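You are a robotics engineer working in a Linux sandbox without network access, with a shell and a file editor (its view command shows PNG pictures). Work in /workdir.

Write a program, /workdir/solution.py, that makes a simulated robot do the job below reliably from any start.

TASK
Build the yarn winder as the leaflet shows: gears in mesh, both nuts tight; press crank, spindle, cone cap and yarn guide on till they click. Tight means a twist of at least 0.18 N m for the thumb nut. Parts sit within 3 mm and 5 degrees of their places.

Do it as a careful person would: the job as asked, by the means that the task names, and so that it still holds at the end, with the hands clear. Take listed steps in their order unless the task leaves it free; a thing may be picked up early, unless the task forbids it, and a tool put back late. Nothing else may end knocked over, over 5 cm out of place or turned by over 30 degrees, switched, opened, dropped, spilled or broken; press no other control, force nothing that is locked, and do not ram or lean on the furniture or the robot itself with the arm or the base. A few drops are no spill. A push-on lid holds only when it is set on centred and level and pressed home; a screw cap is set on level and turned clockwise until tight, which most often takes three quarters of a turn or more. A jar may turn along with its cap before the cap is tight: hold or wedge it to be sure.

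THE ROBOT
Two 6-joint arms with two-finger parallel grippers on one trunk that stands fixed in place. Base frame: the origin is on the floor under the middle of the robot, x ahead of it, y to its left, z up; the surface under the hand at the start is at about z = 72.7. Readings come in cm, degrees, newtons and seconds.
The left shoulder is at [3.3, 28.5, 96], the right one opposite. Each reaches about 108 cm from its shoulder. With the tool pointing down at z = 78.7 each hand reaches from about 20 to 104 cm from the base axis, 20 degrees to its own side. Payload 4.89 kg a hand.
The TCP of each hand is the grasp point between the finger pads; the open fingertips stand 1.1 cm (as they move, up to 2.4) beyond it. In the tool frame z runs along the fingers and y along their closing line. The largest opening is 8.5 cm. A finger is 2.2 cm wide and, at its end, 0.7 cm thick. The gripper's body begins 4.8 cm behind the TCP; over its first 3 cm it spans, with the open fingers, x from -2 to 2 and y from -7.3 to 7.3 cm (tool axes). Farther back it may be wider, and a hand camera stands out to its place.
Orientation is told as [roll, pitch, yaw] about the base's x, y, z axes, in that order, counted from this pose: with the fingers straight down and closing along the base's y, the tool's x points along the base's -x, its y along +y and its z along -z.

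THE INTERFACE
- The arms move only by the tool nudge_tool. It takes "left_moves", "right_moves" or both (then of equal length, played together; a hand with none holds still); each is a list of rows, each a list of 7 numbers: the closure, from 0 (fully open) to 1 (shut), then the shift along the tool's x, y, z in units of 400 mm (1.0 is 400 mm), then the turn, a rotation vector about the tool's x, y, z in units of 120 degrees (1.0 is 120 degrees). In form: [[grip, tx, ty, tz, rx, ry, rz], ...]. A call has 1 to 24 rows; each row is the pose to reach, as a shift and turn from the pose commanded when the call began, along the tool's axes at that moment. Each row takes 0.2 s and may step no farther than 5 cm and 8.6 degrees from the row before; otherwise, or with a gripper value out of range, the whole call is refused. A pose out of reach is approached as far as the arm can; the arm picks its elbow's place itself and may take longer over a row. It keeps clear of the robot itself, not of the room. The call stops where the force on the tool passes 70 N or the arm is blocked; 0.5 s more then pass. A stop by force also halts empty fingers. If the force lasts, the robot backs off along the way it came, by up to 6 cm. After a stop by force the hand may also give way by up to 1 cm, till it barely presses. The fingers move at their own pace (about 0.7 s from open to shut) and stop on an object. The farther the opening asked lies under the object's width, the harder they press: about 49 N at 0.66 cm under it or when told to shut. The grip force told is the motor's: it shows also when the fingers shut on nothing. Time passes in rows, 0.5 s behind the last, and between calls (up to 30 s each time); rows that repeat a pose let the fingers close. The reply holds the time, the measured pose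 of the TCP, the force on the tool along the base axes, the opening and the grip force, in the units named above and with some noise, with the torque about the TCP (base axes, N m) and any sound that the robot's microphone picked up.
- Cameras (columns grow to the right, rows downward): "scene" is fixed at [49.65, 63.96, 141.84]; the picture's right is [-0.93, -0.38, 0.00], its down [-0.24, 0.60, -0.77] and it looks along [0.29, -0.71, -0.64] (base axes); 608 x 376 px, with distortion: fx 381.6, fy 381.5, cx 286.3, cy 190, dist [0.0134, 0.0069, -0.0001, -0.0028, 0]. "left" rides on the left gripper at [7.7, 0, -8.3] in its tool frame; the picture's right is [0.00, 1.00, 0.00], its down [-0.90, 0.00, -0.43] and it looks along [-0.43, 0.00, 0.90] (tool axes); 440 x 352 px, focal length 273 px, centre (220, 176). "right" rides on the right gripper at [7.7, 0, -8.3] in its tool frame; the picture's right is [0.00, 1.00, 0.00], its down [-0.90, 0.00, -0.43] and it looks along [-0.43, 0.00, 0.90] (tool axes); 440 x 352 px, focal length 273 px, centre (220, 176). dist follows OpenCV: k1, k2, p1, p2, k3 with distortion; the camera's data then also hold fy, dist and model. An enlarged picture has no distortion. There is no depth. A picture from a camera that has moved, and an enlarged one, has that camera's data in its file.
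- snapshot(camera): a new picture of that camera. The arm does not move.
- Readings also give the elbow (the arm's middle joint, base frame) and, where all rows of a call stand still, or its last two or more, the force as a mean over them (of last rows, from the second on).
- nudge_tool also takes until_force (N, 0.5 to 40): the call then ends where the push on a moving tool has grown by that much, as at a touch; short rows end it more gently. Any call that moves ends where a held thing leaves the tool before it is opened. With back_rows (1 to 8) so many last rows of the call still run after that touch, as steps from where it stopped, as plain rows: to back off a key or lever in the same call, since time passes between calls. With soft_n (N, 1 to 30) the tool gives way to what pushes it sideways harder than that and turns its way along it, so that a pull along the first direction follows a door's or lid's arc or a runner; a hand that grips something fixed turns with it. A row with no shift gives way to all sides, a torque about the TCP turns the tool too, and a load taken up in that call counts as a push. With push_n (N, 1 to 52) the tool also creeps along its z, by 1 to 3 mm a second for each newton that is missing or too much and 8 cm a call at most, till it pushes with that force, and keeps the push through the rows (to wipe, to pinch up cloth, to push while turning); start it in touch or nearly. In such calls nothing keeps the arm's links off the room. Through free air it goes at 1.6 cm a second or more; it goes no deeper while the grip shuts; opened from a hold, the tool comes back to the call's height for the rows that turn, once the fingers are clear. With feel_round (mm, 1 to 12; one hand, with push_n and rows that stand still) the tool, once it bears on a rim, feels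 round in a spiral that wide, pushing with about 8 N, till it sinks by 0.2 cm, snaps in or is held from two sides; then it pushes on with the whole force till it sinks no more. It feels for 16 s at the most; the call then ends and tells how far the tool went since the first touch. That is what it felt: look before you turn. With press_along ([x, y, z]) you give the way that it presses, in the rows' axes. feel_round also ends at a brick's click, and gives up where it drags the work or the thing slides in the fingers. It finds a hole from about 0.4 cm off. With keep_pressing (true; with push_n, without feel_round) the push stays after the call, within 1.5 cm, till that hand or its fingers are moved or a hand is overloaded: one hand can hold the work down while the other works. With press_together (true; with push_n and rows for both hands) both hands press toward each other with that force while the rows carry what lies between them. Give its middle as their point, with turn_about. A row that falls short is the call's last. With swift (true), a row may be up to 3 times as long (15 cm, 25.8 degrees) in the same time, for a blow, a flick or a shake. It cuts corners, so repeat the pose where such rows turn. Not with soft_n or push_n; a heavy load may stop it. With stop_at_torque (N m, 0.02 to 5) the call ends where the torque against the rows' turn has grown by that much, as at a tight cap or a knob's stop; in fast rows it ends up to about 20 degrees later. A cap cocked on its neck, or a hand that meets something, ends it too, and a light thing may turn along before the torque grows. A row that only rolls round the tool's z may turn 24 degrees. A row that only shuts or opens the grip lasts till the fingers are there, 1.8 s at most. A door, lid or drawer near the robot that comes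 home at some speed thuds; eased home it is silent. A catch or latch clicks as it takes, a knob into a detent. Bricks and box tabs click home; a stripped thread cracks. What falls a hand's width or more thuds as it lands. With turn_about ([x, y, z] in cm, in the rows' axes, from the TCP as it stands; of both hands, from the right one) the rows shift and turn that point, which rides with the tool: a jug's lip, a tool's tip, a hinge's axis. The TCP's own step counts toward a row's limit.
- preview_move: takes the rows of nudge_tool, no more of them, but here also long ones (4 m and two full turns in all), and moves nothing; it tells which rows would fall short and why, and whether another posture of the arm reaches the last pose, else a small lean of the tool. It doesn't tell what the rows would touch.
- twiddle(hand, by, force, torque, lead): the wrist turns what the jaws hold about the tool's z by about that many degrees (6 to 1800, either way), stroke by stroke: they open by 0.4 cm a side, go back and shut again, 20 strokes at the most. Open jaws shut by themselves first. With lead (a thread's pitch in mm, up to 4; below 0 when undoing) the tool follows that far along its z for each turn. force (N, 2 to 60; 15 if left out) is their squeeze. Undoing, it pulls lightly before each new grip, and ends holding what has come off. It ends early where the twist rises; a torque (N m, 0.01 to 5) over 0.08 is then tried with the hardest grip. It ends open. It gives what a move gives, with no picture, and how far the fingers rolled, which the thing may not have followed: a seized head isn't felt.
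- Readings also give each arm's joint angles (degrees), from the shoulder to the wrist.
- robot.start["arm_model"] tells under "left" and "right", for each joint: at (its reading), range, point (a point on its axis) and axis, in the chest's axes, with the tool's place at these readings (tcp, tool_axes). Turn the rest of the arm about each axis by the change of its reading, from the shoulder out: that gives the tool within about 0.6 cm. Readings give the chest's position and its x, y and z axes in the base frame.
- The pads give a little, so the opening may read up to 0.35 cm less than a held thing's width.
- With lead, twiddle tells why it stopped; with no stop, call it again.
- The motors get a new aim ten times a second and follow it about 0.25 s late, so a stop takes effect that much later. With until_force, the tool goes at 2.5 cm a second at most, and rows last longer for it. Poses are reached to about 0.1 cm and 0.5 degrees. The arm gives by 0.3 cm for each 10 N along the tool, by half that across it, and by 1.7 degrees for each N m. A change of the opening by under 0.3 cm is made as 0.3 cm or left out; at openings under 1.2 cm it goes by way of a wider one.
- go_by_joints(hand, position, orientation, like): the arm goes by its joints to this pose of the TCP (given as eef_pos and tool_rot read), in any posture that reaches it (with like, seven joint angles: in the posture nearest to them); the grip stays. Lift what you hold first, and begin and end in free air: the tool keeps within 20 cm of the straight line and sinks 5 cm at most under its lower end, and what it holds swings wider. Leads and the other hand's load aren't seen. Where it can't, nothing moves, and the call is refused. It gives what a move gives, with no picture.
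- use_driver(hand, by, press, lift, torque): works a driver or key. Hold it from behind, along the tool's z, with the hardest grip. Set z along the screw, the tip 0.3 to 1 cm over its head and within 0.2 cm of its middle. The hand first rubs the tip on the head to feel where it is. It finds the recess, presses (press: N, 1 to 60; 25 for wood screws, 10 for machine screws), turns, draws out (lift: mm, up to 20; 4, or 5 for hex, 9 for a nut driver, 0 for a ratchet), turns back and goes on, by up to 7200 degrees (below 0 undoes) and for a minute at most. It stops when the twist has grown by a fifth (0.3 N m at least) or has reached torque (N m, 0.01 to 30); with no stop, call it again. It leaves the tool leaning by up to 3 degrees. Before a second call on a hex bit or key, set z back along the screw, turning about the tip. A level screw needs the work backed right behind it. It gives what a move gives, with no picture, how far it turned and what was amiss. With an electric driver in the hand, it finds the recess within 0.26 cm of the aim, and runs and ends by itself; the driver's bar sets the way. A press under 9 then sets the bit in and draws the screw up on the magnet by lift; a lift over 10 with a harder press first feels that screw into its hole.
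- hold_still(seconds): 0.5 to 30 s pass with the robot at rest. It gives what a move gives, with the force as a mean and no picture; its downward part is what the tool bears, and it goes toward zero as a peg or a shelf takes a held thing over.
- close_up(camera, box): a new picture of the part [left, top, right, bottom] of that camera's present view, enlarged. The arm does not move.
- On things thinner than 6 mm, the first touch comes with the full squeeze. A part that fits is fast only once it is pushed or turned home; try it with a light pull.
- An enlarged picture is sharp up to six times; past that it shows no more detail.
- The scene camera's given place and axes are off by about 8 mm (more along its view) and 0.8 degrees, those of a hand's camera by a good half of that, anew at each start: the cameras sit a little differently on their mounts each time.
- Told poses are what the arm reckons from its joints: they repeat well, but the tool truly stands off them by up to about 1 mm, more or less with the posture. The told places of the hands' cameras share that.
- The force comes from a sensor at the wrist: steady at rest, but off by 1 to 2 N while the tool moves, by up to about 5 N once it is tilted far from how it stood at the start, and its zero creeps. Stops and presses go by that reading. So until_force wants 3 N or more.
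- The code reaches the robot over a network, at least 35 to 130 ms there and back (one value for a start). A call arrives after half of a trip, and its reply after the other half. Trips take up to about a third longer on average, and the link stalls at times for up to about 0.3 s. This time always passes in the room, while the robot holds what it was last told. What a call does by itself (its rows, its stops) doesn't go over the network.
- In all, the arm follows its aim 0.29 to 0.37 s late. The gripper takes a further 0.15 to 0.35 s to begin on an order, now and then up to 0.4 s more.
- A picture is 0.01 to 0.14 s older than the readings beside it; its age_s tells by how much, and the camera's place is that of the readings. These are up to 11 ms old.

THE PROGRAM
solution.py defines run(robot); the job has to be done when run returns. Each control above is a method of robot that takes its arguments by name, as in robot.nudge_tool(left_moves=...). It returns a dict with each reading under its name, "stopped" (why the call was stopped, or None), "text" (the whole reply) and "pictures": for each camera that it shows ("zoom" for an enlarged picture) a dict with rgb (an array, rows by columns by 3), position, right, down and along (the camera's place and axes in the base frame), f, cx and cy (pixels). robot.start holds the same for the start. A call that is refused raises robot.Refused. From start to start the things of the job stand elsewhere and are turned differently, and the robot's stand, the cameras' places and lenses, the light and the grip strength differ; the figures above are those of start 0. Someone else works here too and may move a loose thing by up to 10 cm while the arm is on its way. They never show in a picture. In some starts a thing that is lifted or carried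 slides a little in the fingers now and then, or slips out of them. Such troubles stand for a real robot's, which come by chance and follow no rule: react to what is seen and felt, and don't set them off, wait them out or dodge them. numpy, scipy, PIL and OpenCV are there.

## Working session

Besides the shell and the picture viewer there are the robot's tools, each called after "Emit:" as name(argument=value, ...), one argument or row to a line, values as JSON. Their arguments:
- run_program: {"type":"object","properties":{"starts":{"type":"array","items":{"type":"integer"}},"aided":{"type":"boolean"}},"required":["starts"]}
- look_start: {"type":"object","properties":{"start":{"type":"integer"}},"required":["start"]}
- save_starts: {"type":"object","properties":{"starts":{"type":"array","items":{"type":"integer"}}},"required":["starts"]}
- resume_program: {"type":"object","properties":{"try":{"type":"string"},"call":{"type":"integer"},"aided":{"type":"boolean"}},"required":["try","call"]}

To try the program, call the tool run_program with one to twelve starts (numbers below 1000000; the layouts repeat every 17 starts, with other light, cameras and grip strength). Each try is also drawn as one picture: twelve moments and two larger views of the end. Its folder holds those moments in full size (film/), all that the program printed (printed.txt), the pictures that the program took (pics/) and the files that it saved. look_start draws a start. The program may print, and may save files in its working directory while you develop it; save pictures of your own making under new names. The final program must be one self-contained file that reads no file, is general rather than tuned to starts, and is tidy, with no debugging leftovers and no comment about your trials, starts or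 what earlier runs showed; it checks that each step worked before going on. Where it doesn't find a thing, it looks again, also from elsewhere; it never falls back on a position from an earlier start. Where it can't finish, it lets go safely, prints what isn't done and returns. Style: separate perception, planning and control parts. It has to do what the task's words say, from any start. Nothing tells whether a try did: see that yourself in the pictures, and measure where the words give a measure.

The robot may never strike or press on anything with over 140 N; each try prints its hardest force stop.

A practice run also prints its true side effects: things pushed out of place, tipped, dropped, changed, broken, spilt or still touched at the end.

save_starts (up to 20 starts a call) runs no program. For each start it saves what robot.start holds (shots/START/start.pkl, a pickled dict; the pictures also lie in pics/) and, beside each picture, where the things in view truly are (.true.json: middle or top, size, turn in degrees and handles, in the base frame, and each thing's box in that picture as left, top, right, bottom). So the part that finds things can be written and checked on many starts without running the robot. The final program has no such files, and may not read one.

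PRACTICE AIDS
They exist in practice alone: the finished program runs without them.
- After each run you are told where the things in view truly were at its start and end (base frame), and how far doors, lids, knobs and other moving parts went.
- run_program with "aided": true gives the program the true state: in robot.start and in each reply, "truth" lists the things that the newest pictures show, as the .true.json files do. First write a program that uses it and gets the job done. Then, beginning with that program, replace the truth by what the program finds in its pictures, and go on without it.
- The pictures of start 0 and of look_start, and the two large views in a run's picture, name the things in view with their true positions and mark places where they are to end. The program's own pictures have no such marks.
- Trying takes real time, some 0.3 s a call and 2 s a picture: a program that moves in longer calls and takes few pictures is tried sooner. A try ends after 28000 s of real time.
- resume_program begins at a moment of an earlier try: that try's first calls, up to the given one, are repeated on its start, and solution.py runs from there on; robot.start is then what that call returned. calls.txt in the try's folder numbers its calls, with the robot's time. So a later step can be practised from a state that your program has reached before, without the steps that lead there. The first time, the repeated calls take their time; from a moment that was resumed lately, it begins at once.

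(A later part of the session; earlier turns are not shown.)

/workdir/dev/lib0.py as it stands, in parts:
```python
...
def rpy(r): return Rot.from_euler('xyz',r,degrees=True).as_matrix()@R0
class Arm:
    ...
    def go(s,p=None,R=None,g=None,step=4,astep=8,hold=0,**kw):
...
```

```bash
cd /workdir && cat > dev/mont.py <<'E'
import sys
from PIL import Image, ImageDraw
def mont(files,out,cols=4,rot=False,scale=1):
    ims=[Image.open(f).convert('RGB') for f in files]
    if rot: ims=[i.rotate(180) for i in ims]
    if scale!=1: ims=[i.resize((int(i.width*scale),int(i.height*scale)),Image.LANCZOS) for i in ims]
    w=max(i.width for i in ims);h=max(i.height for i in ims)
    W=Image.new('RGB',(w*min(cols,len(ims)),h*((len(ims)+cols-1)//cols)))
    for k,i in enumerate(ims):
        ImageDraw.Draw(i).text((2,2),files[k].split('/')[-1],fill=(255,0,255))
        W.paste(i,(w*(k%cols),h*(k//cols)))
    W.save(out)
if __name__=='__main__':
    a=sys.argv[1:];cols=4;rot=False;sc=1
    while a[0].startswith('-'):
        o=a.pop(0)
        if o=='-r':rot=True
        if o=='-c':cols=int(a.pop(0))
        if o=='-s':sc=float(a.pop(0))
    mont(a,'/tmp/m.png',cols,rot,sc)
E
ls runs/004_start0/pics/*.png; python3 dev/mont.py -r -c 3 $(ls -r runs/004_start0/pics/*zoom.png) runs/004_start0/pics/001_left.png
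```

```text
runs/004_start0/pics/000_left.png
runs/004_start0/pics/000_right.png
runs/004_start0/pics/000_scene.png
runs/004_start0/pics/003_left.png
runs/004_start0/pics/004_zoom.png
runs/004_start0/pics/005_zoom.png
runs/004_start0/pics/006_zoom.png
runs/004_start0/pics/007_zoom.png
runs/004_start0/pics/009_zoom.png
runs/004_start0/pics/010_zoom.png
runs/004_start0/pics/011_zoom.png
runs/004_start0/pics/012_zoom.png
runs/004_start0/pics/013_zoom.pngTraceback (most recent call last):
  File "/workdir/dev/mont.py", line 20, in <module>
    mont(a,'/tmp/m.png',cols,rot,sc)
    ~~~~^^^^^^^^^^^^^^^^^^^^^^^^^^^^
  File "/workdir/dev/mont.py", line 4, in mont
    ims=[Image.open(f).convert('RGB') for f in files]
         ~~~~~~~~~~^^^
    fp = builtins.open(filename, "rb")
FileNotFoundError: [Errno 2] No such file or directory: 'runs/004_start0/pics/001_left.png'
```

View /tmp/m.png

```text
The path /tmp/m.png does not exist. Please provide a valid path.
```

```bash
cd /workdir && cat runs/004_start0/calls.txt | cut -c1-200; python3 dev/mont.py -r -c 3 $(ls -r runs/004_start0/pics/*zoom.png) runs/004_start0/pics/003_left.png
```

```text
1 1.7 s nudge_tool
2 4.5 s nudge_tool
3 4.6 s snapshot
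4 4.8 s close_up
5 4.9 s close_up
6 5.0 s close_up
7 5.1 s close_up
8 5.3 s close_up
9 5.4 s close_up
10 5.5 s close_up
11 5.7 s close_up
12 5.8 s close_up
```

View /tmp/m.png

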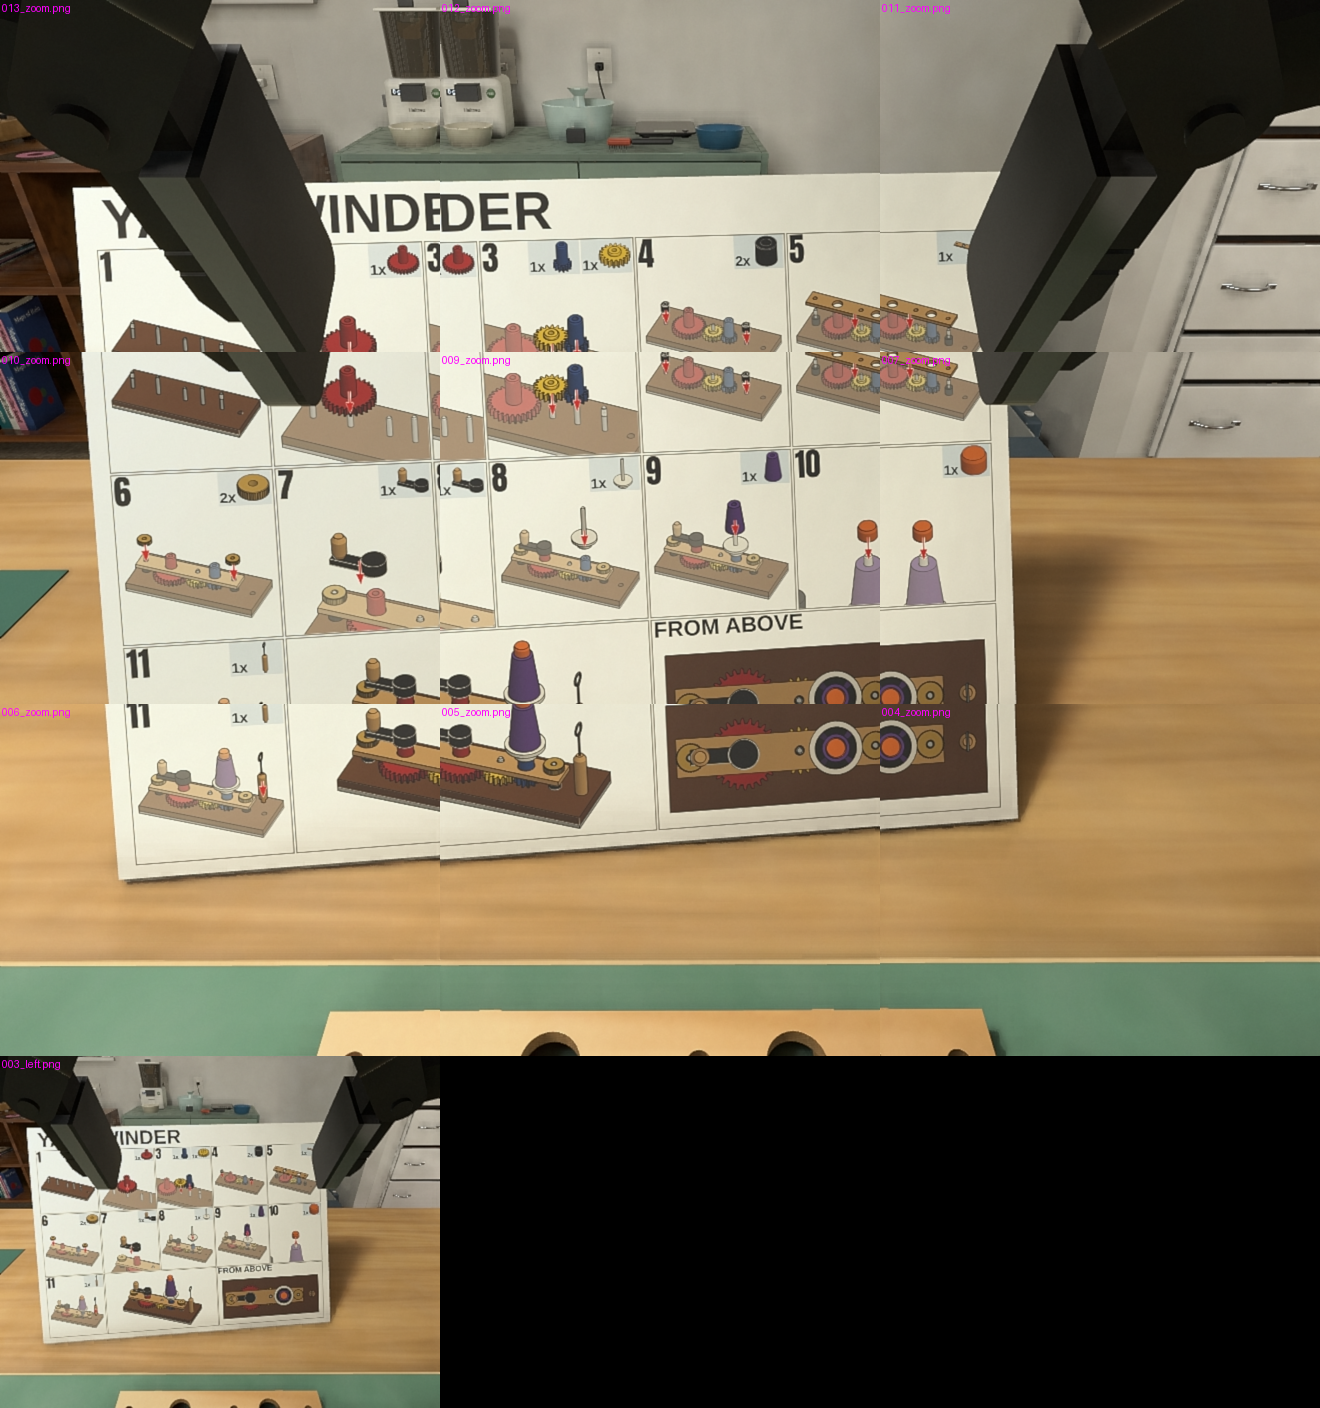

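```bash
cd /workdir && cat >> dev/lib0.py <<'E'
CAMP=np.array([7.7,0,-8.3]);CAMR=np.array([[0,1,0],[-0.9028,0,-0.43],[-0.43,0,0.9028]]).T
def zoom(arm,P,span):
    c=arm.pm+arm.Rm@CAMP;v=(arm.Rm@CAMR).T@(np.array(P,float)-c)
    u=v[:2]/v[2]*273.4+[220,176];w=max(37,span/v[2]*273.4/2);h=w*.8
    u=np.clip(u,[w,h],[440-w,352-h])
    return arm.robot.close_up(camera=arm.side,box=[float(x) for x in(u[0]-w,u[1]-h,u[0]+w,u[1]+h)])['pictures']['zoom']
def view(arm,P,R,d,ang=25):
    a=np.radians(ang);dirn=R@np.array([-np.sin(a),0,np.cos(a)])
    arm.go(np.array(P)-d*dirn-R@CAMP,R,hold=1)
E
cat dev/lib0.py > solution.py; cat >> solution.py <<'E'
def run(robot):
    L=Arm(robot,'left');Rr=Arm(robot,'right')
    Rr.go([55,-45,107])
    r=L.go([84,-7.5,104],rpy([0,-32,-4]))
    for (x,y) in [(184,121),(240,118),(292,116),(72,184),(128,182),(186,180),(240,177),(296,175),(78,246),(165,241),(267,240)]:
        x,y=440-x,352-y;w=45 if y>115 else 58
        robot.close_up(camera='left',box=[x-w,y-w*.8,x+w,y+w*.8])
    for P,sp in [([80.8,21.3,76.3],11),([68.3,32,74.5],7),([60.8,16.5,76.3],7),([69.4,17.1,74.9],10),([90.9,23.4,74.5],8),([76,-6.8,76.9],30),([87.5,-7.6,75.2],26),([61.4,-3.4,74.3],5)]:
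        view(L,P,rpy([0,0,-4]),24,5);zoom(L,P,sp)
        view(L,P,rpy([0,-35,-4]),24,25);zoom(L,P,sp)
    L.go([55,35,107],rpy([0,0,0]))
    for P,sp in [([70.2,-29.8,75.5],13),([75.9,-42,74.4],5),([86.1,-45.7,77],10),([84.6,-40.5,80.8],18)]:
        view(Rr,P,rpy([0,0,-4]),30,5);zoom(Rr,P,sp)
        view(Rr,P,rpy([0,-35,-4]),30,25);zoom(Rr,P,sp)
E
```

```text
(no output)
```

Emit:
run_program(
  starts=[0],
)

```text
start 0: the program ran to its end; ended at 68 s after 62 calls; force stops 0; side effects: none; picture: runs/005_start0/film.png
truly, at the start (base frame, cm): large gear middle [80.8, 21.3, 76.3], turned -136.0 degrees; idler gear middle [68.3, 32.0, 74.5], turned 164.0 degrees; small gear middle [60.8, 16.5, 76.3], turned 48.0 degrees; spacer sleeve middle [90.9, 25.4, 74.5], turned -48.0 degrees; spacer sleeve middle [91.1, 21.5, 74.5], turned 34.0 degrees; bridge plate middle [87.5, -7.6, 75.2], turned -94.0 degrees; yarn cone middle [86.1, -45.7, 77.0], turned -21.0 degrees; thumb nut middle [64.3, -13.8, 74.3], turned -32.0 degrees; thumb nut middle [61.4, -3.4, 74.3], turned 51.0 degrees; crank middle [69.4, 17.1, 74.9], turned -103.0 degrees; cone spindle middle [70.2, -29.8, 75.5], turned -137.0 degrees; cone cap middle [75.9, -42.0, 74.4], turned 144.0 degrees; yarn guide middle [84.6, -40.5, 80.8], turned -94.0 degrees; pate can middle [65.5, 40.6, 74.4], turned -94.0 degrees; winder base middle [76.0, -6.8, 76.9], turned -94.0 degrees; green project board middle [74.5, -6.7, 74.0], turned -94.0 degrees
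truly, at the end (base frame, cm): large gear middle [80.8, 21.3, 76.3], turned -136.0 degrees; idler gear middle [68.3, 32.0, 74.5], turned 164.0 degrees; small gear middle [60.8, 16.5, 76.3], turned 48.0 degrees; spacer sleeve middle [90.9, 25.4, 74.5], turned -48.0 degrees; spacer sleeve middle [91.1, 21.5, 74.5], turned 34.0 degrees; bridge plate middle [87.5, -7.6, 75.2], turned -94.0 degrees; yarn cone middle [86.1, -45.7, 77.0], turned -21.0 degrees; thumb nut middle [64.3, -13.8, 74.3], turned -32.0 degrees; thumb nut middle [61.4, -3.4, 74.3], turned 51.0 degrees; crank middle [69.4, 17.1, 74.9], turned -103.0 degrees; cone spindle middle [70.2, -29.8, 75.5], turned -137.0 degrees; cone cap middle [75.9, -42.0, 74.4], turned 144.0 degrees; yarn guide middle [84.6, -40.5, 80.8], turned -94.0 degrees; pate can middle [65.5, 40.6, 74.4], turned -94.0 degrees; catnip tin middle [66.1, 49.6, 74.7], turned -94.0 degrees; red shorts middle [88.7, -65.8, 76.1], its own corners (two of the hem, then the upper outer ends) [[84.3, -64.4, 72.9], [84.2, -77.4, 72.9], [94.6, -78.1, 73.3], [98.3, -63.5, 73.0]], the middle of its top edge [90.2, -73.5, 72.9], 18% lying open
```

```bash
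cd /workdir && F=($(ls runs/005_start0/pics/*zoom.png)); echo ${#F[@]}; python3 dev/mont.py -r -c 4 ${F[@]:0:11}; cp /tmp/m.png /tmp/m1.png;  python3 dev/mont.py -r -c 4 ${F[@]:11:12}; cp /tmp/m.png /tmp/m2.png; python3 dev/mont.py -r -c 4 ${F[@]:23:12}
```

```text
35
```

View /tmp/m1.png

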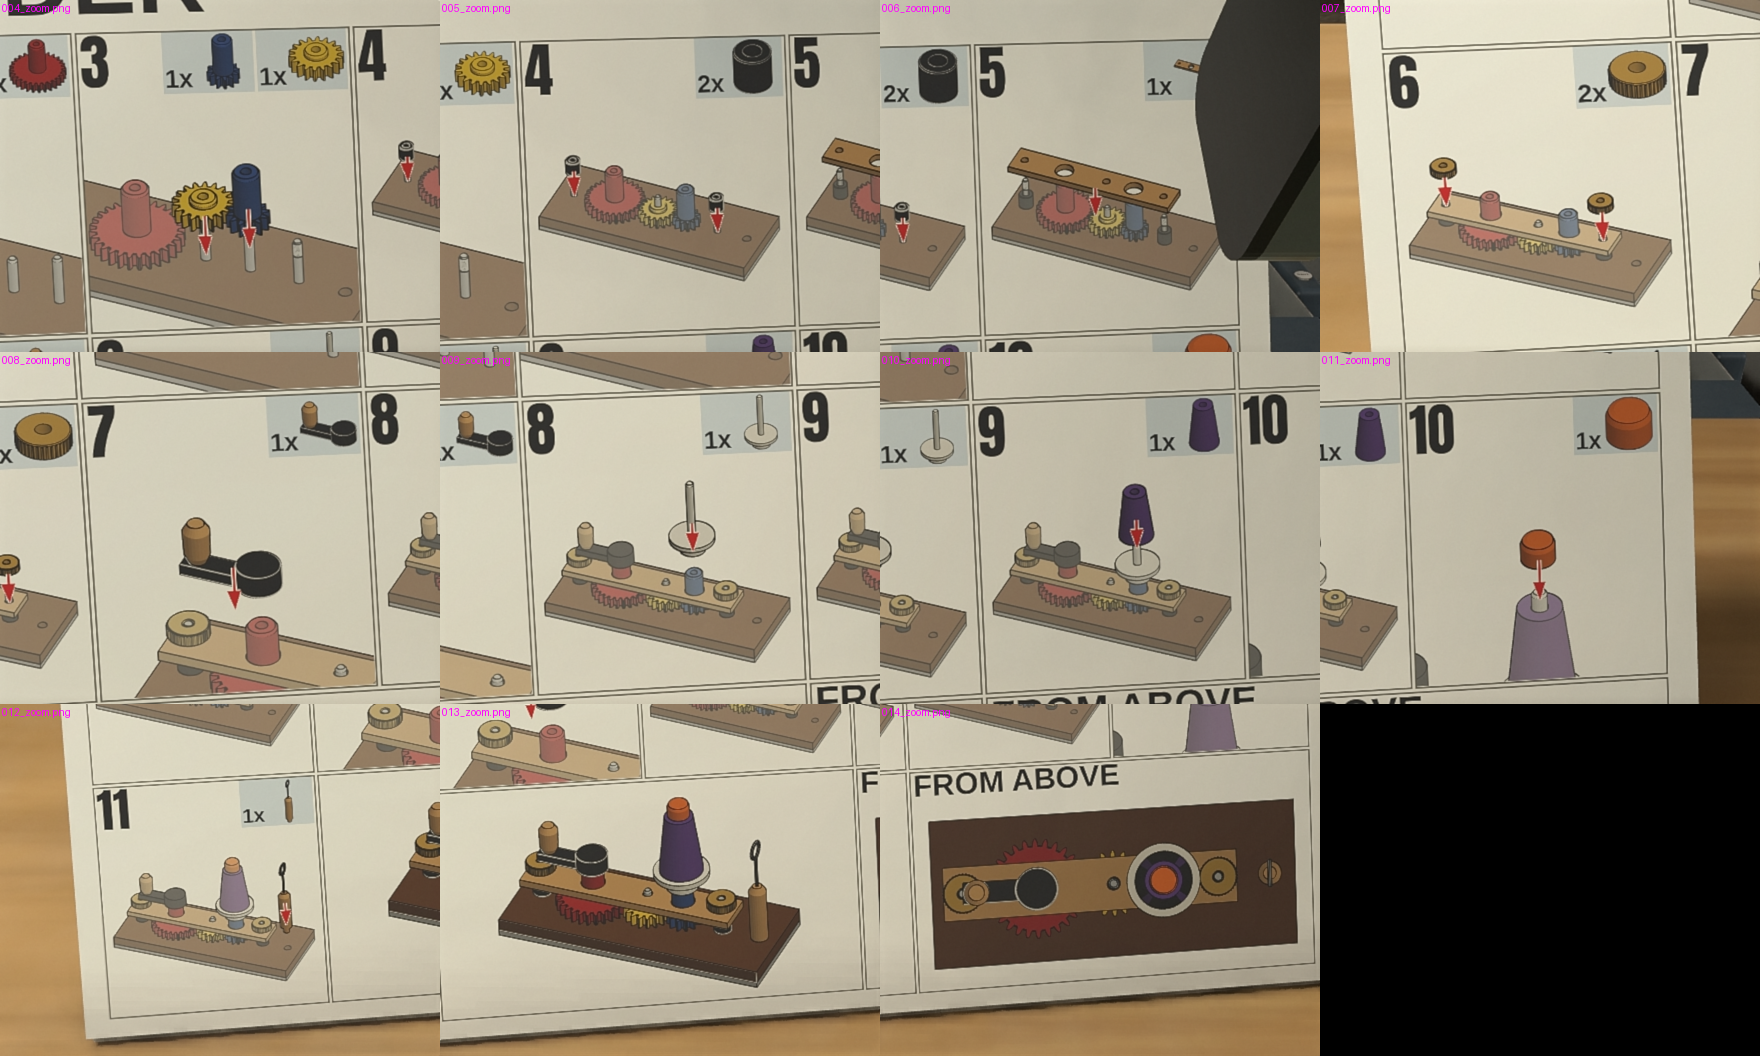

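View /tmp/m2.png

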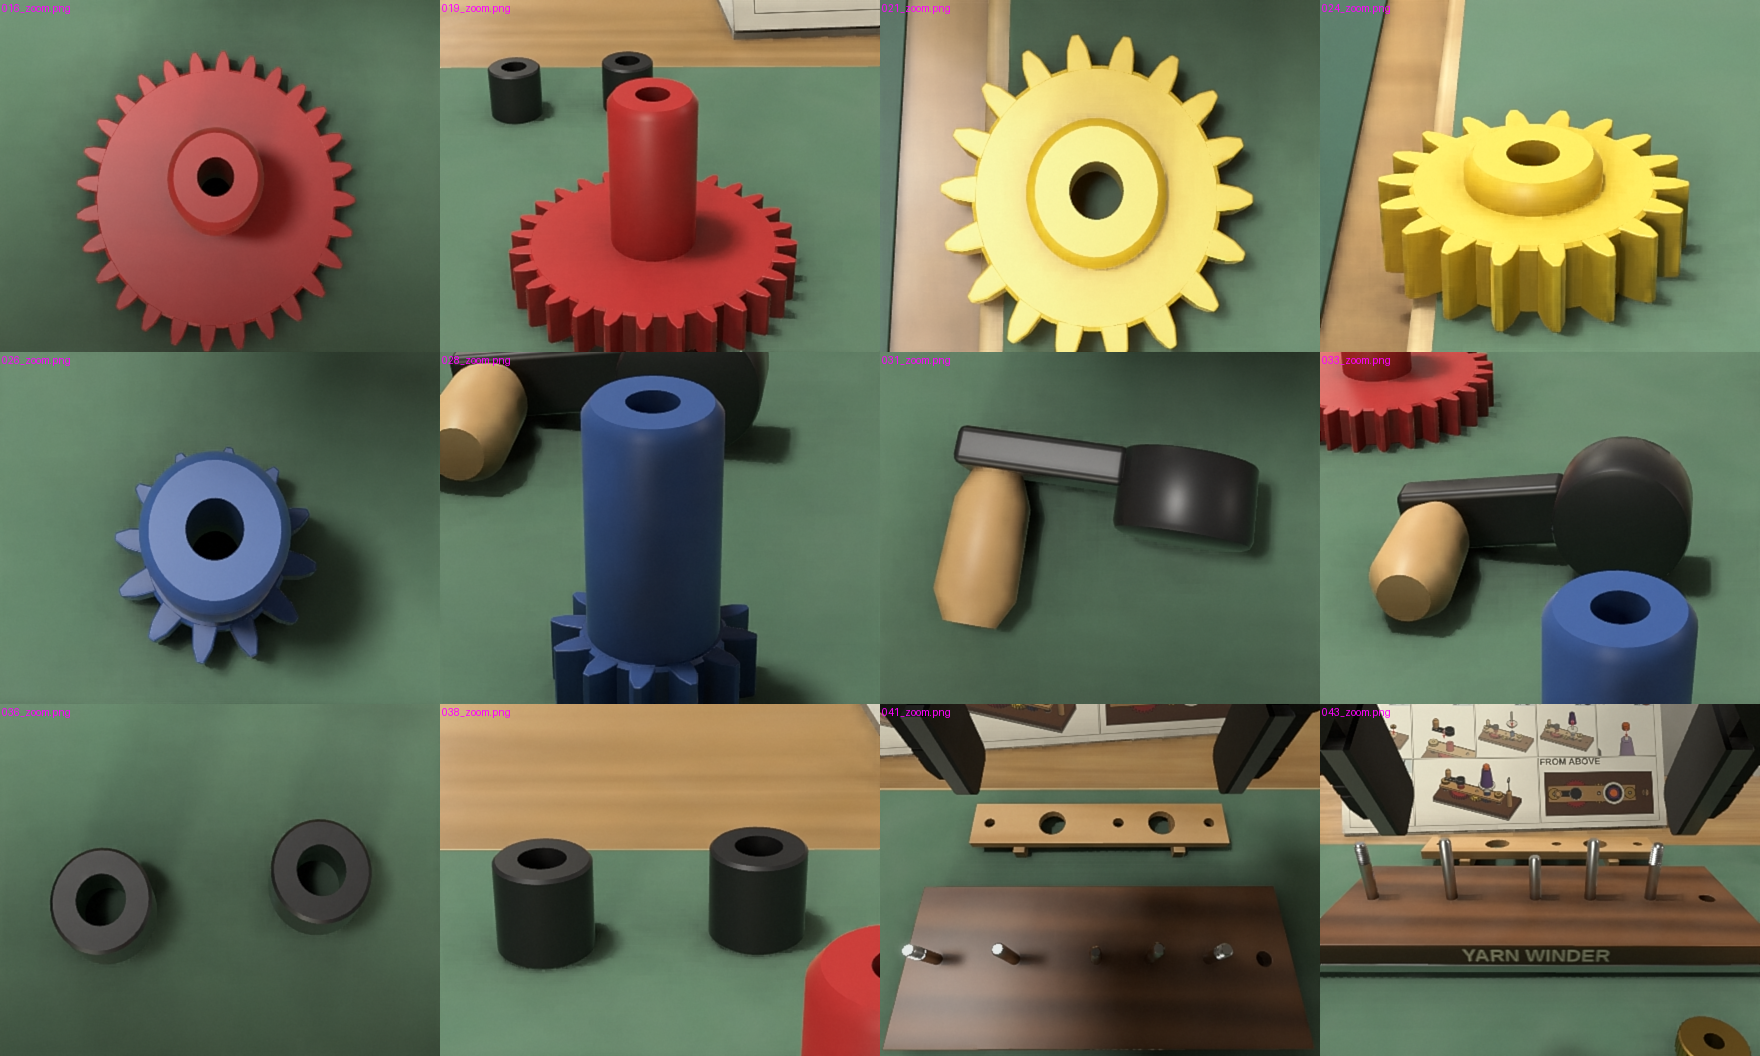

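View /tmp/m.png

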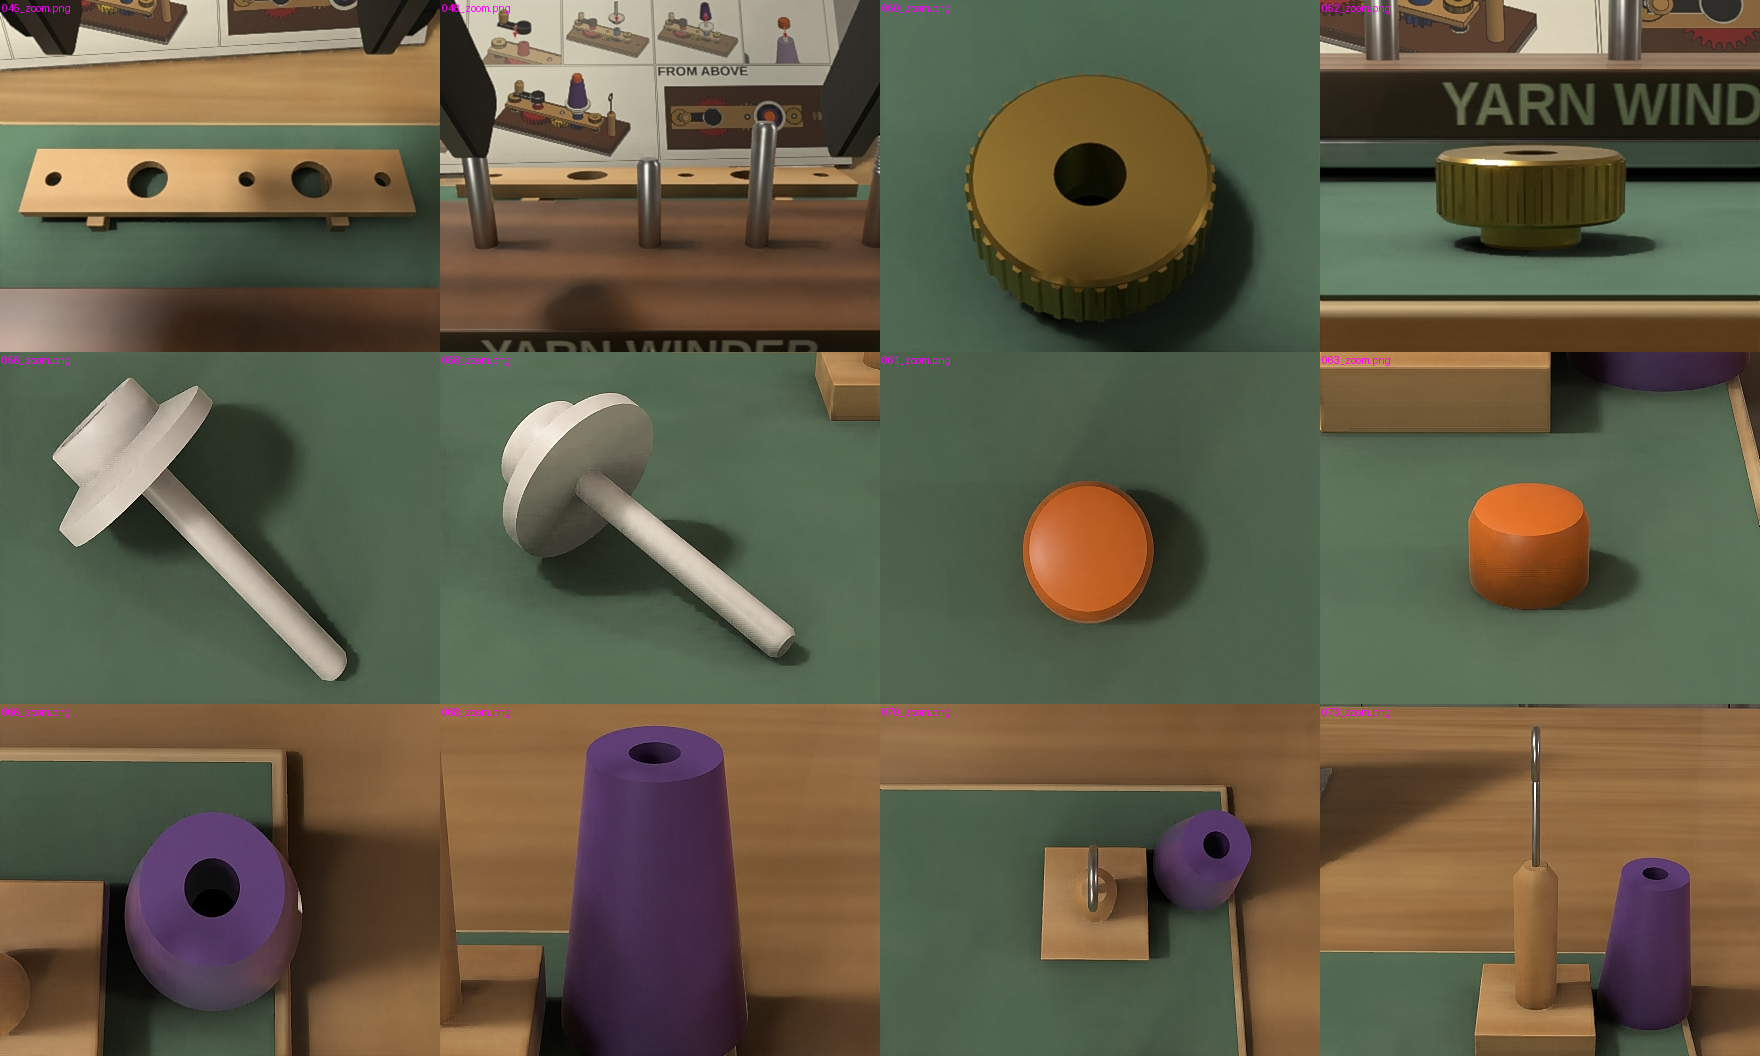

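```bash
cd /workdir && for f in runs/005_start0/pics/0{16,19,21,24,26,28,30,33,36,38,41,43,45,48,50,52}_zoom.json; do cat $f; echo; done 2>/dev/null| cut -c1-220; cat runs/005_start0/printed.txt; python3 -c "import numba" ; python3 -c "import mujoco"; python3 -c "import matplotlib"; python3 -c "import sklearn"; python3 -c "import torch"; pip list 2>/dev/null | head -50; free -g
```

```text
{"position": [78.84, 21.38, 100.24], "right": [0.0734, 0.9973, 0.0005], "down": [0.8989, -0.0664, 0.4331], "along": [0.4319, -0.0312, -0.9013], "f": 897.7, "cx": 219.8, "cy": 516.8, "age_s": 0.121}
{"position": [60.2, 22.73, 88.38], "right": [0.0735, 0.9973, -0.0002], "down": [0.4949, -0.0363, 0.8683], "along": [0.8659, -0.0639, -0.4962], "f": 957.7, "cx": 219.3, "cy": 183.0, "age_s": 0.1}
{"position": [66.3, 32.07, 98.36], "right": [0.072, 0.9974, 0.0029], "down": [0.8997, -0.0662, 0.4315], "along": [0.4307, -0.0285, -0.9021], "f": 1411.0, "cx": 223.6, "cy": 706.1, "age_s": 0.1}
{"position": [47.69, 33.37, 86.56], "right": [0.0707, 0.9975, 0.002], "down": [0.492, -0.0366, 0.8699], "along": [0.8678, -0.0606, -0.4933], "f": 1505.5, "cx": 221.4, "cy": 191.1, "age_s": 0.126}
{"position": [58.78, 16.54, 100.2], "right": [0.0684, 0.9977, 0.0004], "down": [0.901, -0.0619, 0.4294], "along": [0.4284, -0.029, -0.9031], "f": 1415.2, "cx": 216.4, "cy": 703.0, "age_s": 0.109}
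{"position": [40.16, 17.89, 88.31], "right": [0.0692, 0.9976, -0.0006], "down": [0.4915, -0.0335, 0.8702], "along": [0.8682, -0.0604, -0.4926], "f": 1505.5, "cx": 218.6, "cy": 188.4, "age_s": 0.109}

{"position": [48.77, 18.43, 86.95], "right": [0.07, 0.9976, 0.0006], "down": [0.4923, -0.0351, 0.8697], "along": [0.8676, -0.0607, -0.4936], "f": 1055.2, "cx": 218.5, "cy": 184.5, "age_s": 0.121}
{"position": [87.42, 23.32, 98.02], "right": [0.0694, 0.9976, -0.0004], "down": [0.8913, -0.0618, 0.4494], "along": [0.4483, -0.0315, -0.8934], "f": 1243.9, "cx": 205.2, "cy": 583.9, "age_s": 0.107}
{"position": [69.05, 24.63, 85.82], "right": [0.0688, 0.9976, 0.0004], "down": [0.4709, -0.0328, 0.8816], "along": [0.8795, -0.0605, -0.472], "f": 1359.2, "cx": 206.3, "cy": 153.1, "age_s": 0.1}
{"position": [72.46, -6.88, 100.07], "right": [0.0697, 0.9976, 0.0034], "down": [0.8894, -0.0636, 0.4528], "along": [0.4519, -0.0286, -0.8916], "f": 327.1, "cx": 216.9, "cy": 210.6, "age_s": 0.12}
{"position": [54.09, -5.62, 87.79], "right": [0.0661, 0.9978, -0.001], "down": [0.4707, -0.0303, 0.8818], "along": [0.8798, -0.0588, -0.4717], "f": 359.5, "cx": 216.7, "cy": 164.4, "age_s": 0.123}
{"position": [77.33, -7.13, 96.56], "right": [0.0692, 0.9976, -0.0035], "down": [0.8253, -0.0553, 0.5619], "along": [0.5603, -0.0417, -0.8272], "f": 395.8, "cx": 215.9, "cy": 235.6, "age_s": 0.109}
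{"position": [60.71, -6.01, 81.97], "right": [0.0708, 0.9975, 0.0006], "down": [0.3529, -0.0256, 0.9353], "along": [0.933, -0.066, -0.3539], "f": 465.9, "cx": 215.9, "cy": 121.7, "age_s": 0.115}
{"position": [51.68, -3.02, 91.54], "right": [0.0703, 0.9975, 0.0016], "down": [0.8219, -0.0588, 0.5666], "along": [0.5652, -0.0386, -0.824], "f": 1625.5, "cx": 203.4, "cy": 314.5, "age_s": 0.105}
{"position": [35.12, -1.86, 76.95], "right": [0.0673, 0.9977, 0.0], "down": [0.3512, -0.0237, 0.936], "along": [0.9339, -0.063, -0.352], "f": 1625.5, "cx": 209.9, "cy": -257.5, "age_s": 0.104}
               total        used        free      shared  buff/cache   available
Mem:               3           0           3           0           0           3
Swap:              0           0           0Traceback (most recent call last):
  File "<string>", line 1, in <module>
    import numba
ModuleNotFoundError: No module named 'numba'
Traceback (most recent call last):
  File "<string>", line 1, in <module>
    import matplotlib
ModuleNotFoundError: No module named 'matplotlib'
Traceback (most recent call last):
  File "<string>", line 1, in <module>
    import sklearn
ModuleNotFoundError: No module named 'sklearn'
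Traceback (most recent call last):
  File "<string>", line 1, in <module>
    import torch
ModuleNotFoundError: No module named 'torch'
```

```bash
cd /workdir && cat > /tmp/a.py <<'E'
import sys;sys.path.insert(0,'dev')
from lib0 import *
from mont import mont
A=[]
for s in range(17):
    st=pickle.load(open(f'shots/{s}/start.pkl','rb'))
    for h in('left','right'):
        p=st['pictures'][h];R=rpy(st[h+'_tool_rot'])
        C=np.array([p['right'],p['down'],p['along']]).T
        M=R.T@C
        m=st['arm_model'][h];P=np.array(m['point']);ax=np.array(m['axis'])
        n=ax[1]
        pl=lambda v:np.linalg.norm(v-n*(v@n))
        A.append([*(R.T@(p['position']-st[h+'_eef_pos'])),np.degrees(np.arctan2(-M[0,2],M[2,2])),pl(P[3]-P[1]),pl(P[4]-P[3]),abs((P[6]-P[0])@n),abs((P[6]-P[5])@ax[5]),(P[5]-m['tcp'])@ax[6],P[0][0],abs(P[0][1])])
A=np.array(A);print(A.mean(0).round(3),A.std(0).round(3))
mont([f'shots/{s}/pics/000_{h}.png' for s in range(17) for h in ('left','right')][:30],'/tmp/m.png',6,True,.72)
E
python3 /tmp/a.py
```

```text
[ 7.6530e+00 -4.0000e-02 -8.2950e+00  2.5480e+01  4.2500e+01  3.9201e+01
  1.3400e+01  9.9990e+00  0.0000e+00  6.0000e+00  4.2000e+01] [5.4000e-02 2.8000e-02 7.5000e-02 6.1000e-02 3.0000e-03 4.0000e-03
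 9.0000e-03 4.0000e-03 2.4203e+01 0.0000e+00 0.0000e+00]
```

View /tmp/m.png

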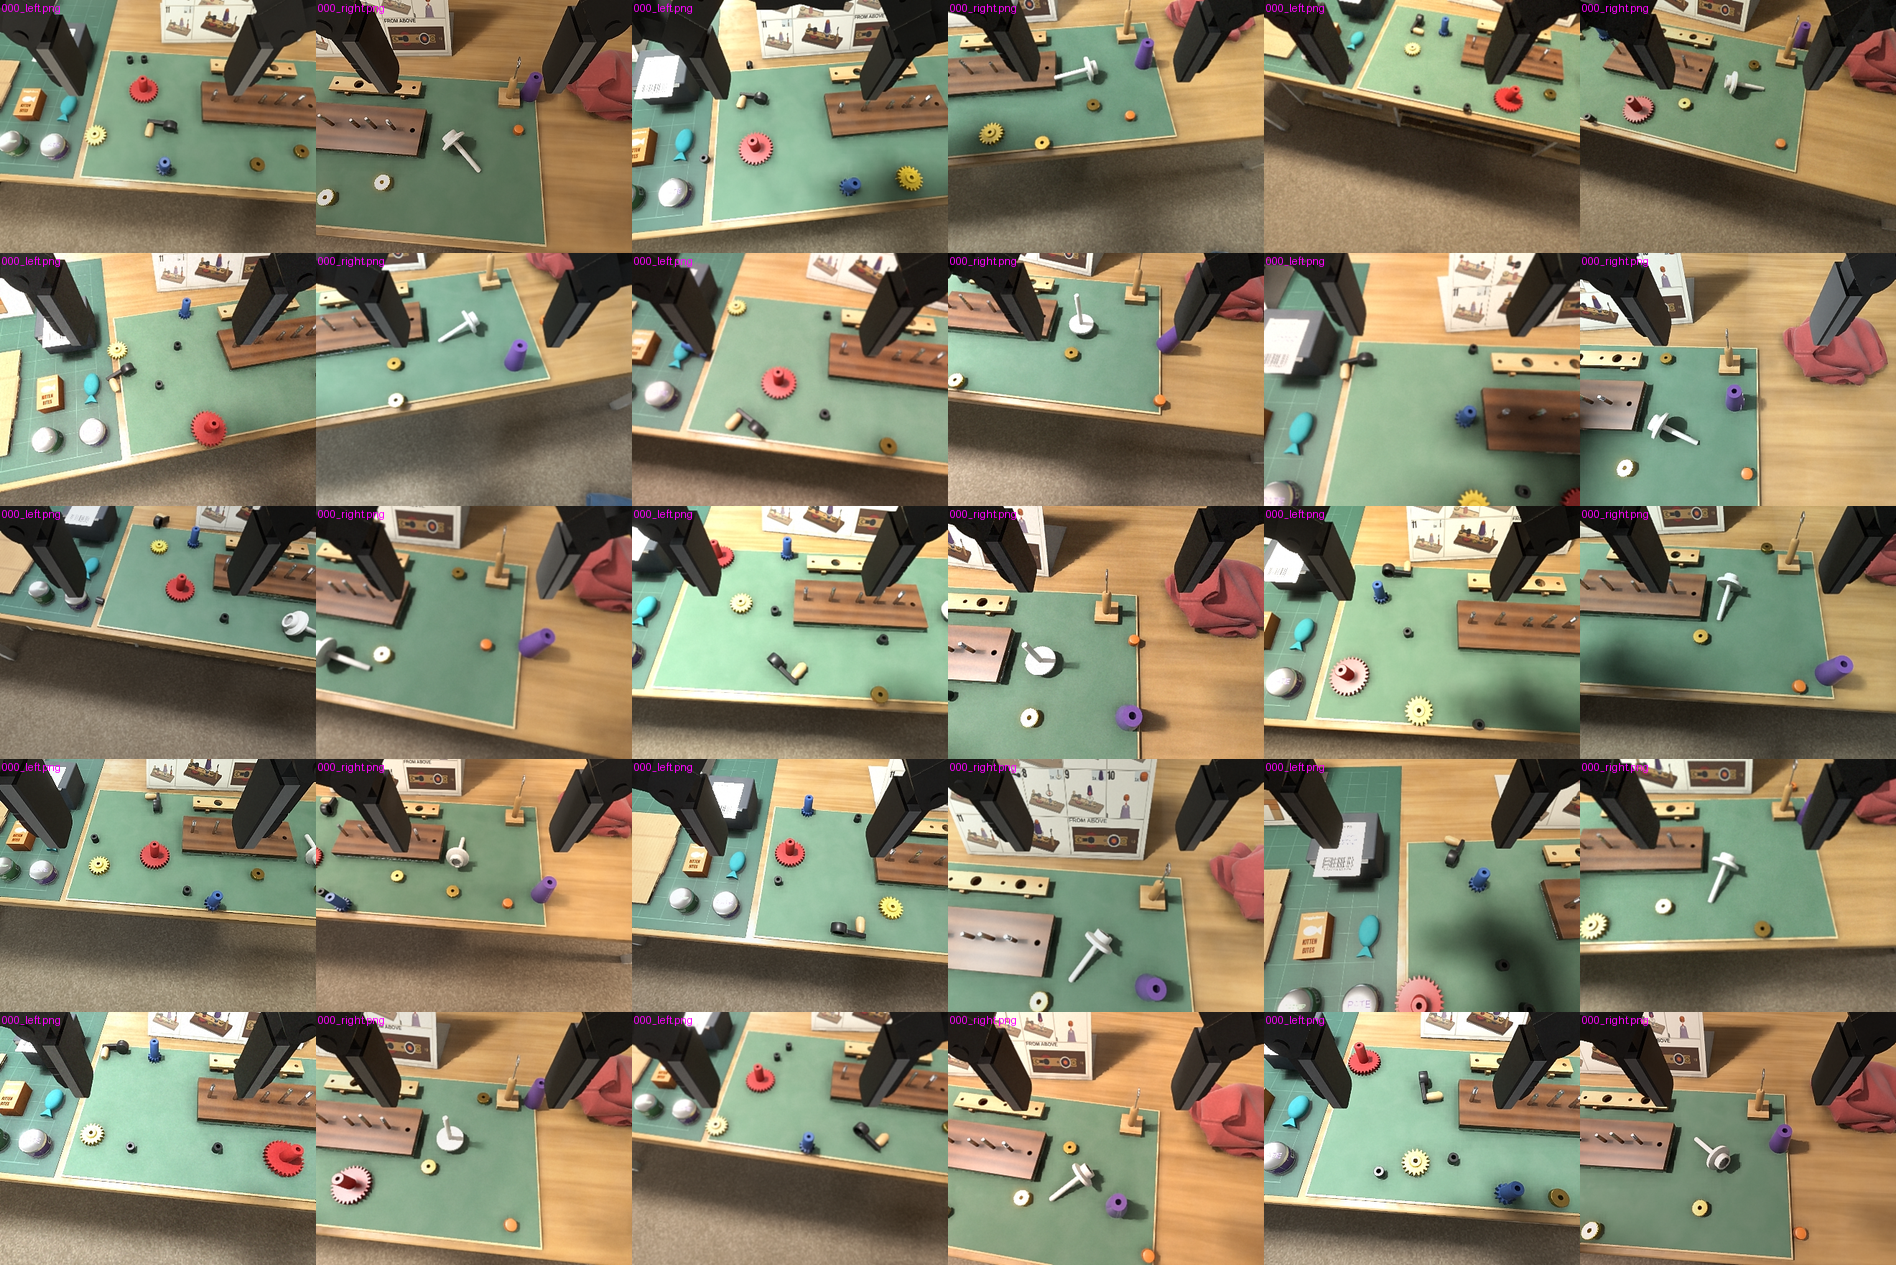

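```bash
cd /workdir && mkdir -p src && cat > src/00_head.py <<'E'
"""Builds the yarn winder with two arms.

Lengths are in cm and angles in degrees. A pose is a 4 x 4 matrix. The "winder
frame" lies on the board under the middle of the winder's base: x runs from the
crank's end to the yarn guide's end, y away from the robot and z up.
"""
import itertools

import cv2
import numpy as np
from scipy.spatial.transform import Rotation

# ---------------------------------------------------------------------------
# Geometry
# ---------------------------------------------------------------------------

X, Y, Z = np.eye(3)


class Trouble(Exception):
    """A step did not work out."""


def unit(v):
    v = np.asarray(v, float)
    return v / np.maximum(np.linalg.norm(v, axis=-1, keepdims=True), 1e-9)


def length(v):
    return float(np.linalg.norm(v))


def cross(a, b):
    return np.array([a[1] * b[2] - a[2] * b[1], a[2] * b[0] - a[0] * b[2],
                     a[0] * b[1] - a[1] * b[0]])


def angle_between(a, b):
    return float(np.degrees(np.arctan2(length(cross(a, b)), np.dot(a, b))))


def wrap(angle, period=360.0):
    return (angle + period / 2) % period - period / 2


def bearing(v):
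    return float(np.degrees(np.arctan2(v[1], v[0])))


def heading(angle):
    return np.array([np.cos(np.radians(angle)), np.sin(np.radians(angle)), 0.0])


def turn(axis, angle):
    """The rotation by `angle` about `axis`."""
    x, y, z = np.asarray(axis, float) / max(length(axis), 1e-12)
    k = np.array([[0, -z, y], [z, 0, -x], [-y, x, 0]])
    a = np.radians(angle)
    return np.eye(3) + np.sin(a) * k + (1 - np.cos(a)) * k @ k


def swing(a, b):
    """The shortest rotation that takes direction a to direction b."""
    axis = cross(a, b)
    if length(axis) < 1e-9:
        axis = cross(a, X if abs(a[0]) < 0.9 else Y)
    return turn(axis, angle_between(a, b))


def pose(place=(0, 0, 0), axes=None):
    result = np.eye(4)
    result[:3, 3] = place
    if axes is not None:
        result[:3, :3] = axes
    return result


def inverse(frame):
    axes = frame[:3, :3].T
    return pose(-axes @ frame[:3, 3], axes)


def carry(frame, points):
    """Points given in `frame`, told in the frame's parent."""
    return np.asarray(points, float) @ frame[:3, :3].T + frame[:3, 3]


def shifted(frame, shift):
    return pose(frame[:3, 3] + shift, frame[:3, :3])


def turned_about(frame, point, rotation):
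    return pose(point + rotation @ (frame[:3, 3] - point), rotation @ frame[:3, :3])


def small_motion(step):
    """The pose for a shift (first three) and a rotation vector in radians."""
    return pose(step[:3], Rotation.from_rotvec(step[3:]).as_matrix())


def motion_of(frame):
    return np.r_[frame[:3, 3], Rotation.from_matrix(frame[:3, :3]).as_rotvec()]


# ---------------------------------------------------------------------------
# The arms' build
# ---------------------------------------------------------------------------

SHOULDER = {"left": np.array([6.0, 42.0, 96.0]), "right": np.array([6.0, -42.0, 96.0])}
WRIST_SIDESTEP = {"left": -13.4, "right": 13.4}
ARM_LENGTH = 81.7
WRIST_LINK = 10.0
TOOL_LENGTH = 24.2
ROLL_LIMIT = 168.0
FULL_OPENING = 8.5
CAMERA_MOUNT = pose([7.66, 0, -8.3], turn(Y, -25.48) @ turn(Z, 90))
FOCAL, PICTURE_SIZE = 273.4, np.array([440, 352])


def wrist_link(side, place, along):
    """For a TCP place and tool direction: the wrist's centre, the direction of the
    link that leads to it, and how far the arm has to stretch."""
    centre = place - TOOL_LENGTH * along
    offset = centre - SHOULDER[side]
    sidestep = WRIST_SIDESTEP[side]
    slant = np.degrees(np.arcsin(np.clip(sidestep / length(offset[:2]), -1, 1)))
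    across = heading(bearing(offset) - slant + 90)
    link = cross(along, across)
    link /= max(length(link), 1e-9)
    return centre, link, length(offset - WRIST_LINK * link - sidestep * across)


def posture(side, tool):
    """The reach that is left at a tool pose, and the angle of the last joint."""
    along = tool[:3, 2]
    _, link, stretch = wrist_link(side, tool[:3, 3], along)
    roll = np.arctan2(cross(-link, tool[:3, 0]) @ along, -link @ tool[:3, 0])
    return min(ARM_LENGTH - stretch, stretch - 22), float(np.degrees(roll))


def tool_pose(side, place, along, roll):
    _, link, _ = wrist_link(side, place, along)
    x = turn(along, roll) @ -link
    return pose(place, np.column_stack([x, cross(along, x), along]))


def reachable(side, tool, spare=0.8):
    reach, roll = posture(side, tool)
    return reach > spare and abs(roll) < ROLL_LIMIT


def downward(yaw, lean=0.0):
    """Tool axes: fingers down, camera looking toward `yaw`; a positive lean tips
    the fingers that way too, which lowers the camera."""
    return turn(Z, yaw) @ turn(Y, -lean) @ np.diag([-1.0, 1.0, -1.0])


E
cat > dev/arm0.py <<'E'
import pickle,time
class Arm:
    def __init__(s,robot,side):
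        s.robot,s.side=robot,side;s.take(robot.start);s.g=0
    def take(s,r):
        s.r=r;s.tool=pose(r[s.side+'_eef_pos'],Rotation.from_euler('xyz',r[s.side+'_tool_rot'],degrees=True).as_matrix()@np.diag([-1.,1,-1]))
        s.F=np.array(r[s.side+'_wrist_force']);s.M=np.array(r[s.side+'_moment']);s.open=r[s.side+'_opening']
        return r
    def rows(s,P,**kw):
        rows=[]
        for T in P:
            m=motion_of(inverse(s.tool)@T);rows.append([float(x) for x in(s.g,*(m[:3]/40),*(np.degrees(m[3:])/120))])
        r=s.take(s.robot.nudge_tool(**{s.side+'_moves':rows},**kw))
        return r
    def extra(s):
        return [l for l in s.r['text'].split('\n') if not l.startswith(('left_','right_','chest','time_s','left joints','right joints'))]
    def say(s,tag=''):
        print(tag,s.r['time_s'],s.tool[:3,3].round(2),s.r[s.side+'_tool_rot'],'F',s.F,'M',s.M,'op',s.open,s.r[s.side+'_grasp_force'],s.r['stopped'],s.extra())
    def go(s,T,step=4,hold=0,**kw):
        assert reachable(s.side,T),posture(s.side,T)
        while True:
            A=s.tool;r0,r1=posture(s.side,A)[1],posture(s.side,T)[1]
            n=max(1,int(np.ceil(length(T[:3,3]-A[:3,3])/step)))
            while True:
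                P=[tool_pose(s.side,A[:3,3]+(T[:3,3]-A[:3,3])*t,unit(A[:3,2]*(1-t)+T[:3,2]*t),r0+(r1-r0)*t) for t in np.linspace(0,1,n+1)]
                if max(np.degrees(length(motion_of(inverse(a)@b)[3:])) for a,b in zip(P,P[1:]))<8.3:break
                n+=1
            P=P[1:]+P[-1:]*hold
            r=s.rows(P[:24],**kw)
            if r['stopped'] or s.extra(): s.say('!')
            if len(P)<=24 or r['stopped']:return r
    def grip(s,g):
        s.g=g;return s.rows([s.tool])
SHOTS=[]
def zoom(arm,P,span,tag):
    v=carry(inverse(arm.tool@CAMERA_MOUNT),P)
    u=v[:2]/v[2]*273.4+[220,176];w=min(219,max(37,span/v[2]*273.4/2));h=w*.8
    u=np.clip(u,[w,h],[440-w,352-h])
    r=arm.robot.close_up(camera=arm.side,box=[float(x) for x in(u[0]-w,u[1]-h,u[0]+w,u[1]+h)])
    SHOTS.append(dict(tag=tag,side=arm.side,pic=r['pictures']['zoom'],tool=arm.tool.copy(),open=arm.open,truth=r.get('truth'),q=arm.r[arm.side+'_joint angles']))
    return r
def viewpose(P,R,d,ang=20):
    a=np.radians(ang);dirn=R@np.array([-np.sin(a),0,np.cos(a)])
    return pose(np.array(P)-d*dirn-R@CAMERA_MOUNT[:3,3],R)
def dump(): pickle.dump(SHOTS,open('shots.pkl','wb'))
E
cat src/00_head.py dev/arm0.py > solution.py; cat >> solution.py <<'E'
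def run(robot):
    L=Arm(robot,'left');R=Arm(robot,'right')
    tr=robot.start['truth']
    g=lambda n,i=0:np.array([t['centre'] for t in tr if t['name']==n][i])
    R.go(pose([45,-55,107],downward(0)))
    def tour(A,P,sp,tag,d=24,extra=()):
        for yaw,lean,ang in [(0,0,0),(0,0,25),(90,0,25),(-90,0,25),(0,25,25),(-60,25,25),(60,25,25),*extra]:
            T=viewpose(P,downward(yaw,lean),d,ang)
            if not reachable(A.side,T):continue
            A.go(T,hold=1);e=motion_of(inverse(T)@A.tool)
            r=zoom(A,P,sp,tag)
            print(tag,e[:3].round(2),np.degrees(e[3:]).round(2))
    for n,sp in [('idler gear',8),('spacer sleeve',5),('crank',11),('small gear',9),('large gear',12)]:
        tour(L,g(n,-1),sp,n)
    B=g('winder base');ax=heading(-93)
    for x in (-10,-3,5,11): tour(L,B+x*ax,13,'base',26)
    for x in (-6,6): tour(L,g('bridge plate')+x*ax,14,'plate',28)
    L.go(pose([65,20,84],downward(0)))
    for c in (0,.2,.4,.6,.7,.8,.9,1):
        L.grip(c);L.say(c);r=zoom(L,L.tool[:3,3],30,'finger')
        r=zoom(L,carry(L.tool,[0,L.open/2,.7]),6,'finger');r=zoom(L,carry(L.tool,[0,-L.open/2,.7]),6,'finger')
    print(r.keys(),r['text'])
    L.go(pose([65,20,77],downward(0)));L.go(pose([65,20,74],downward(0)),step=.2,until_force=4);L.say()
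    L.take(robot.hold_still(seconds=.5));L.say()
    L.go(pose([65,20,84],downward(0)));L.say()
    L.g=0
    L.go(pose([45,55,107],downward(0)))
    for n,sp,d in [('thumb nut',5,24),('cone spindle',15,28),('cone cap',5,24),('yarn cone',11,26),('yarn guide',18,32)]:
        R.go(pose(np.r_[R.tool[:2,3],100],downward(0)));R.go(pose(np.r_[g(n)[:2],100],downward(0)))
        tour(R,g(n),sp,n,d if n!='cone cap' else 32)
    dump()
E
```

```text
(no output)
```

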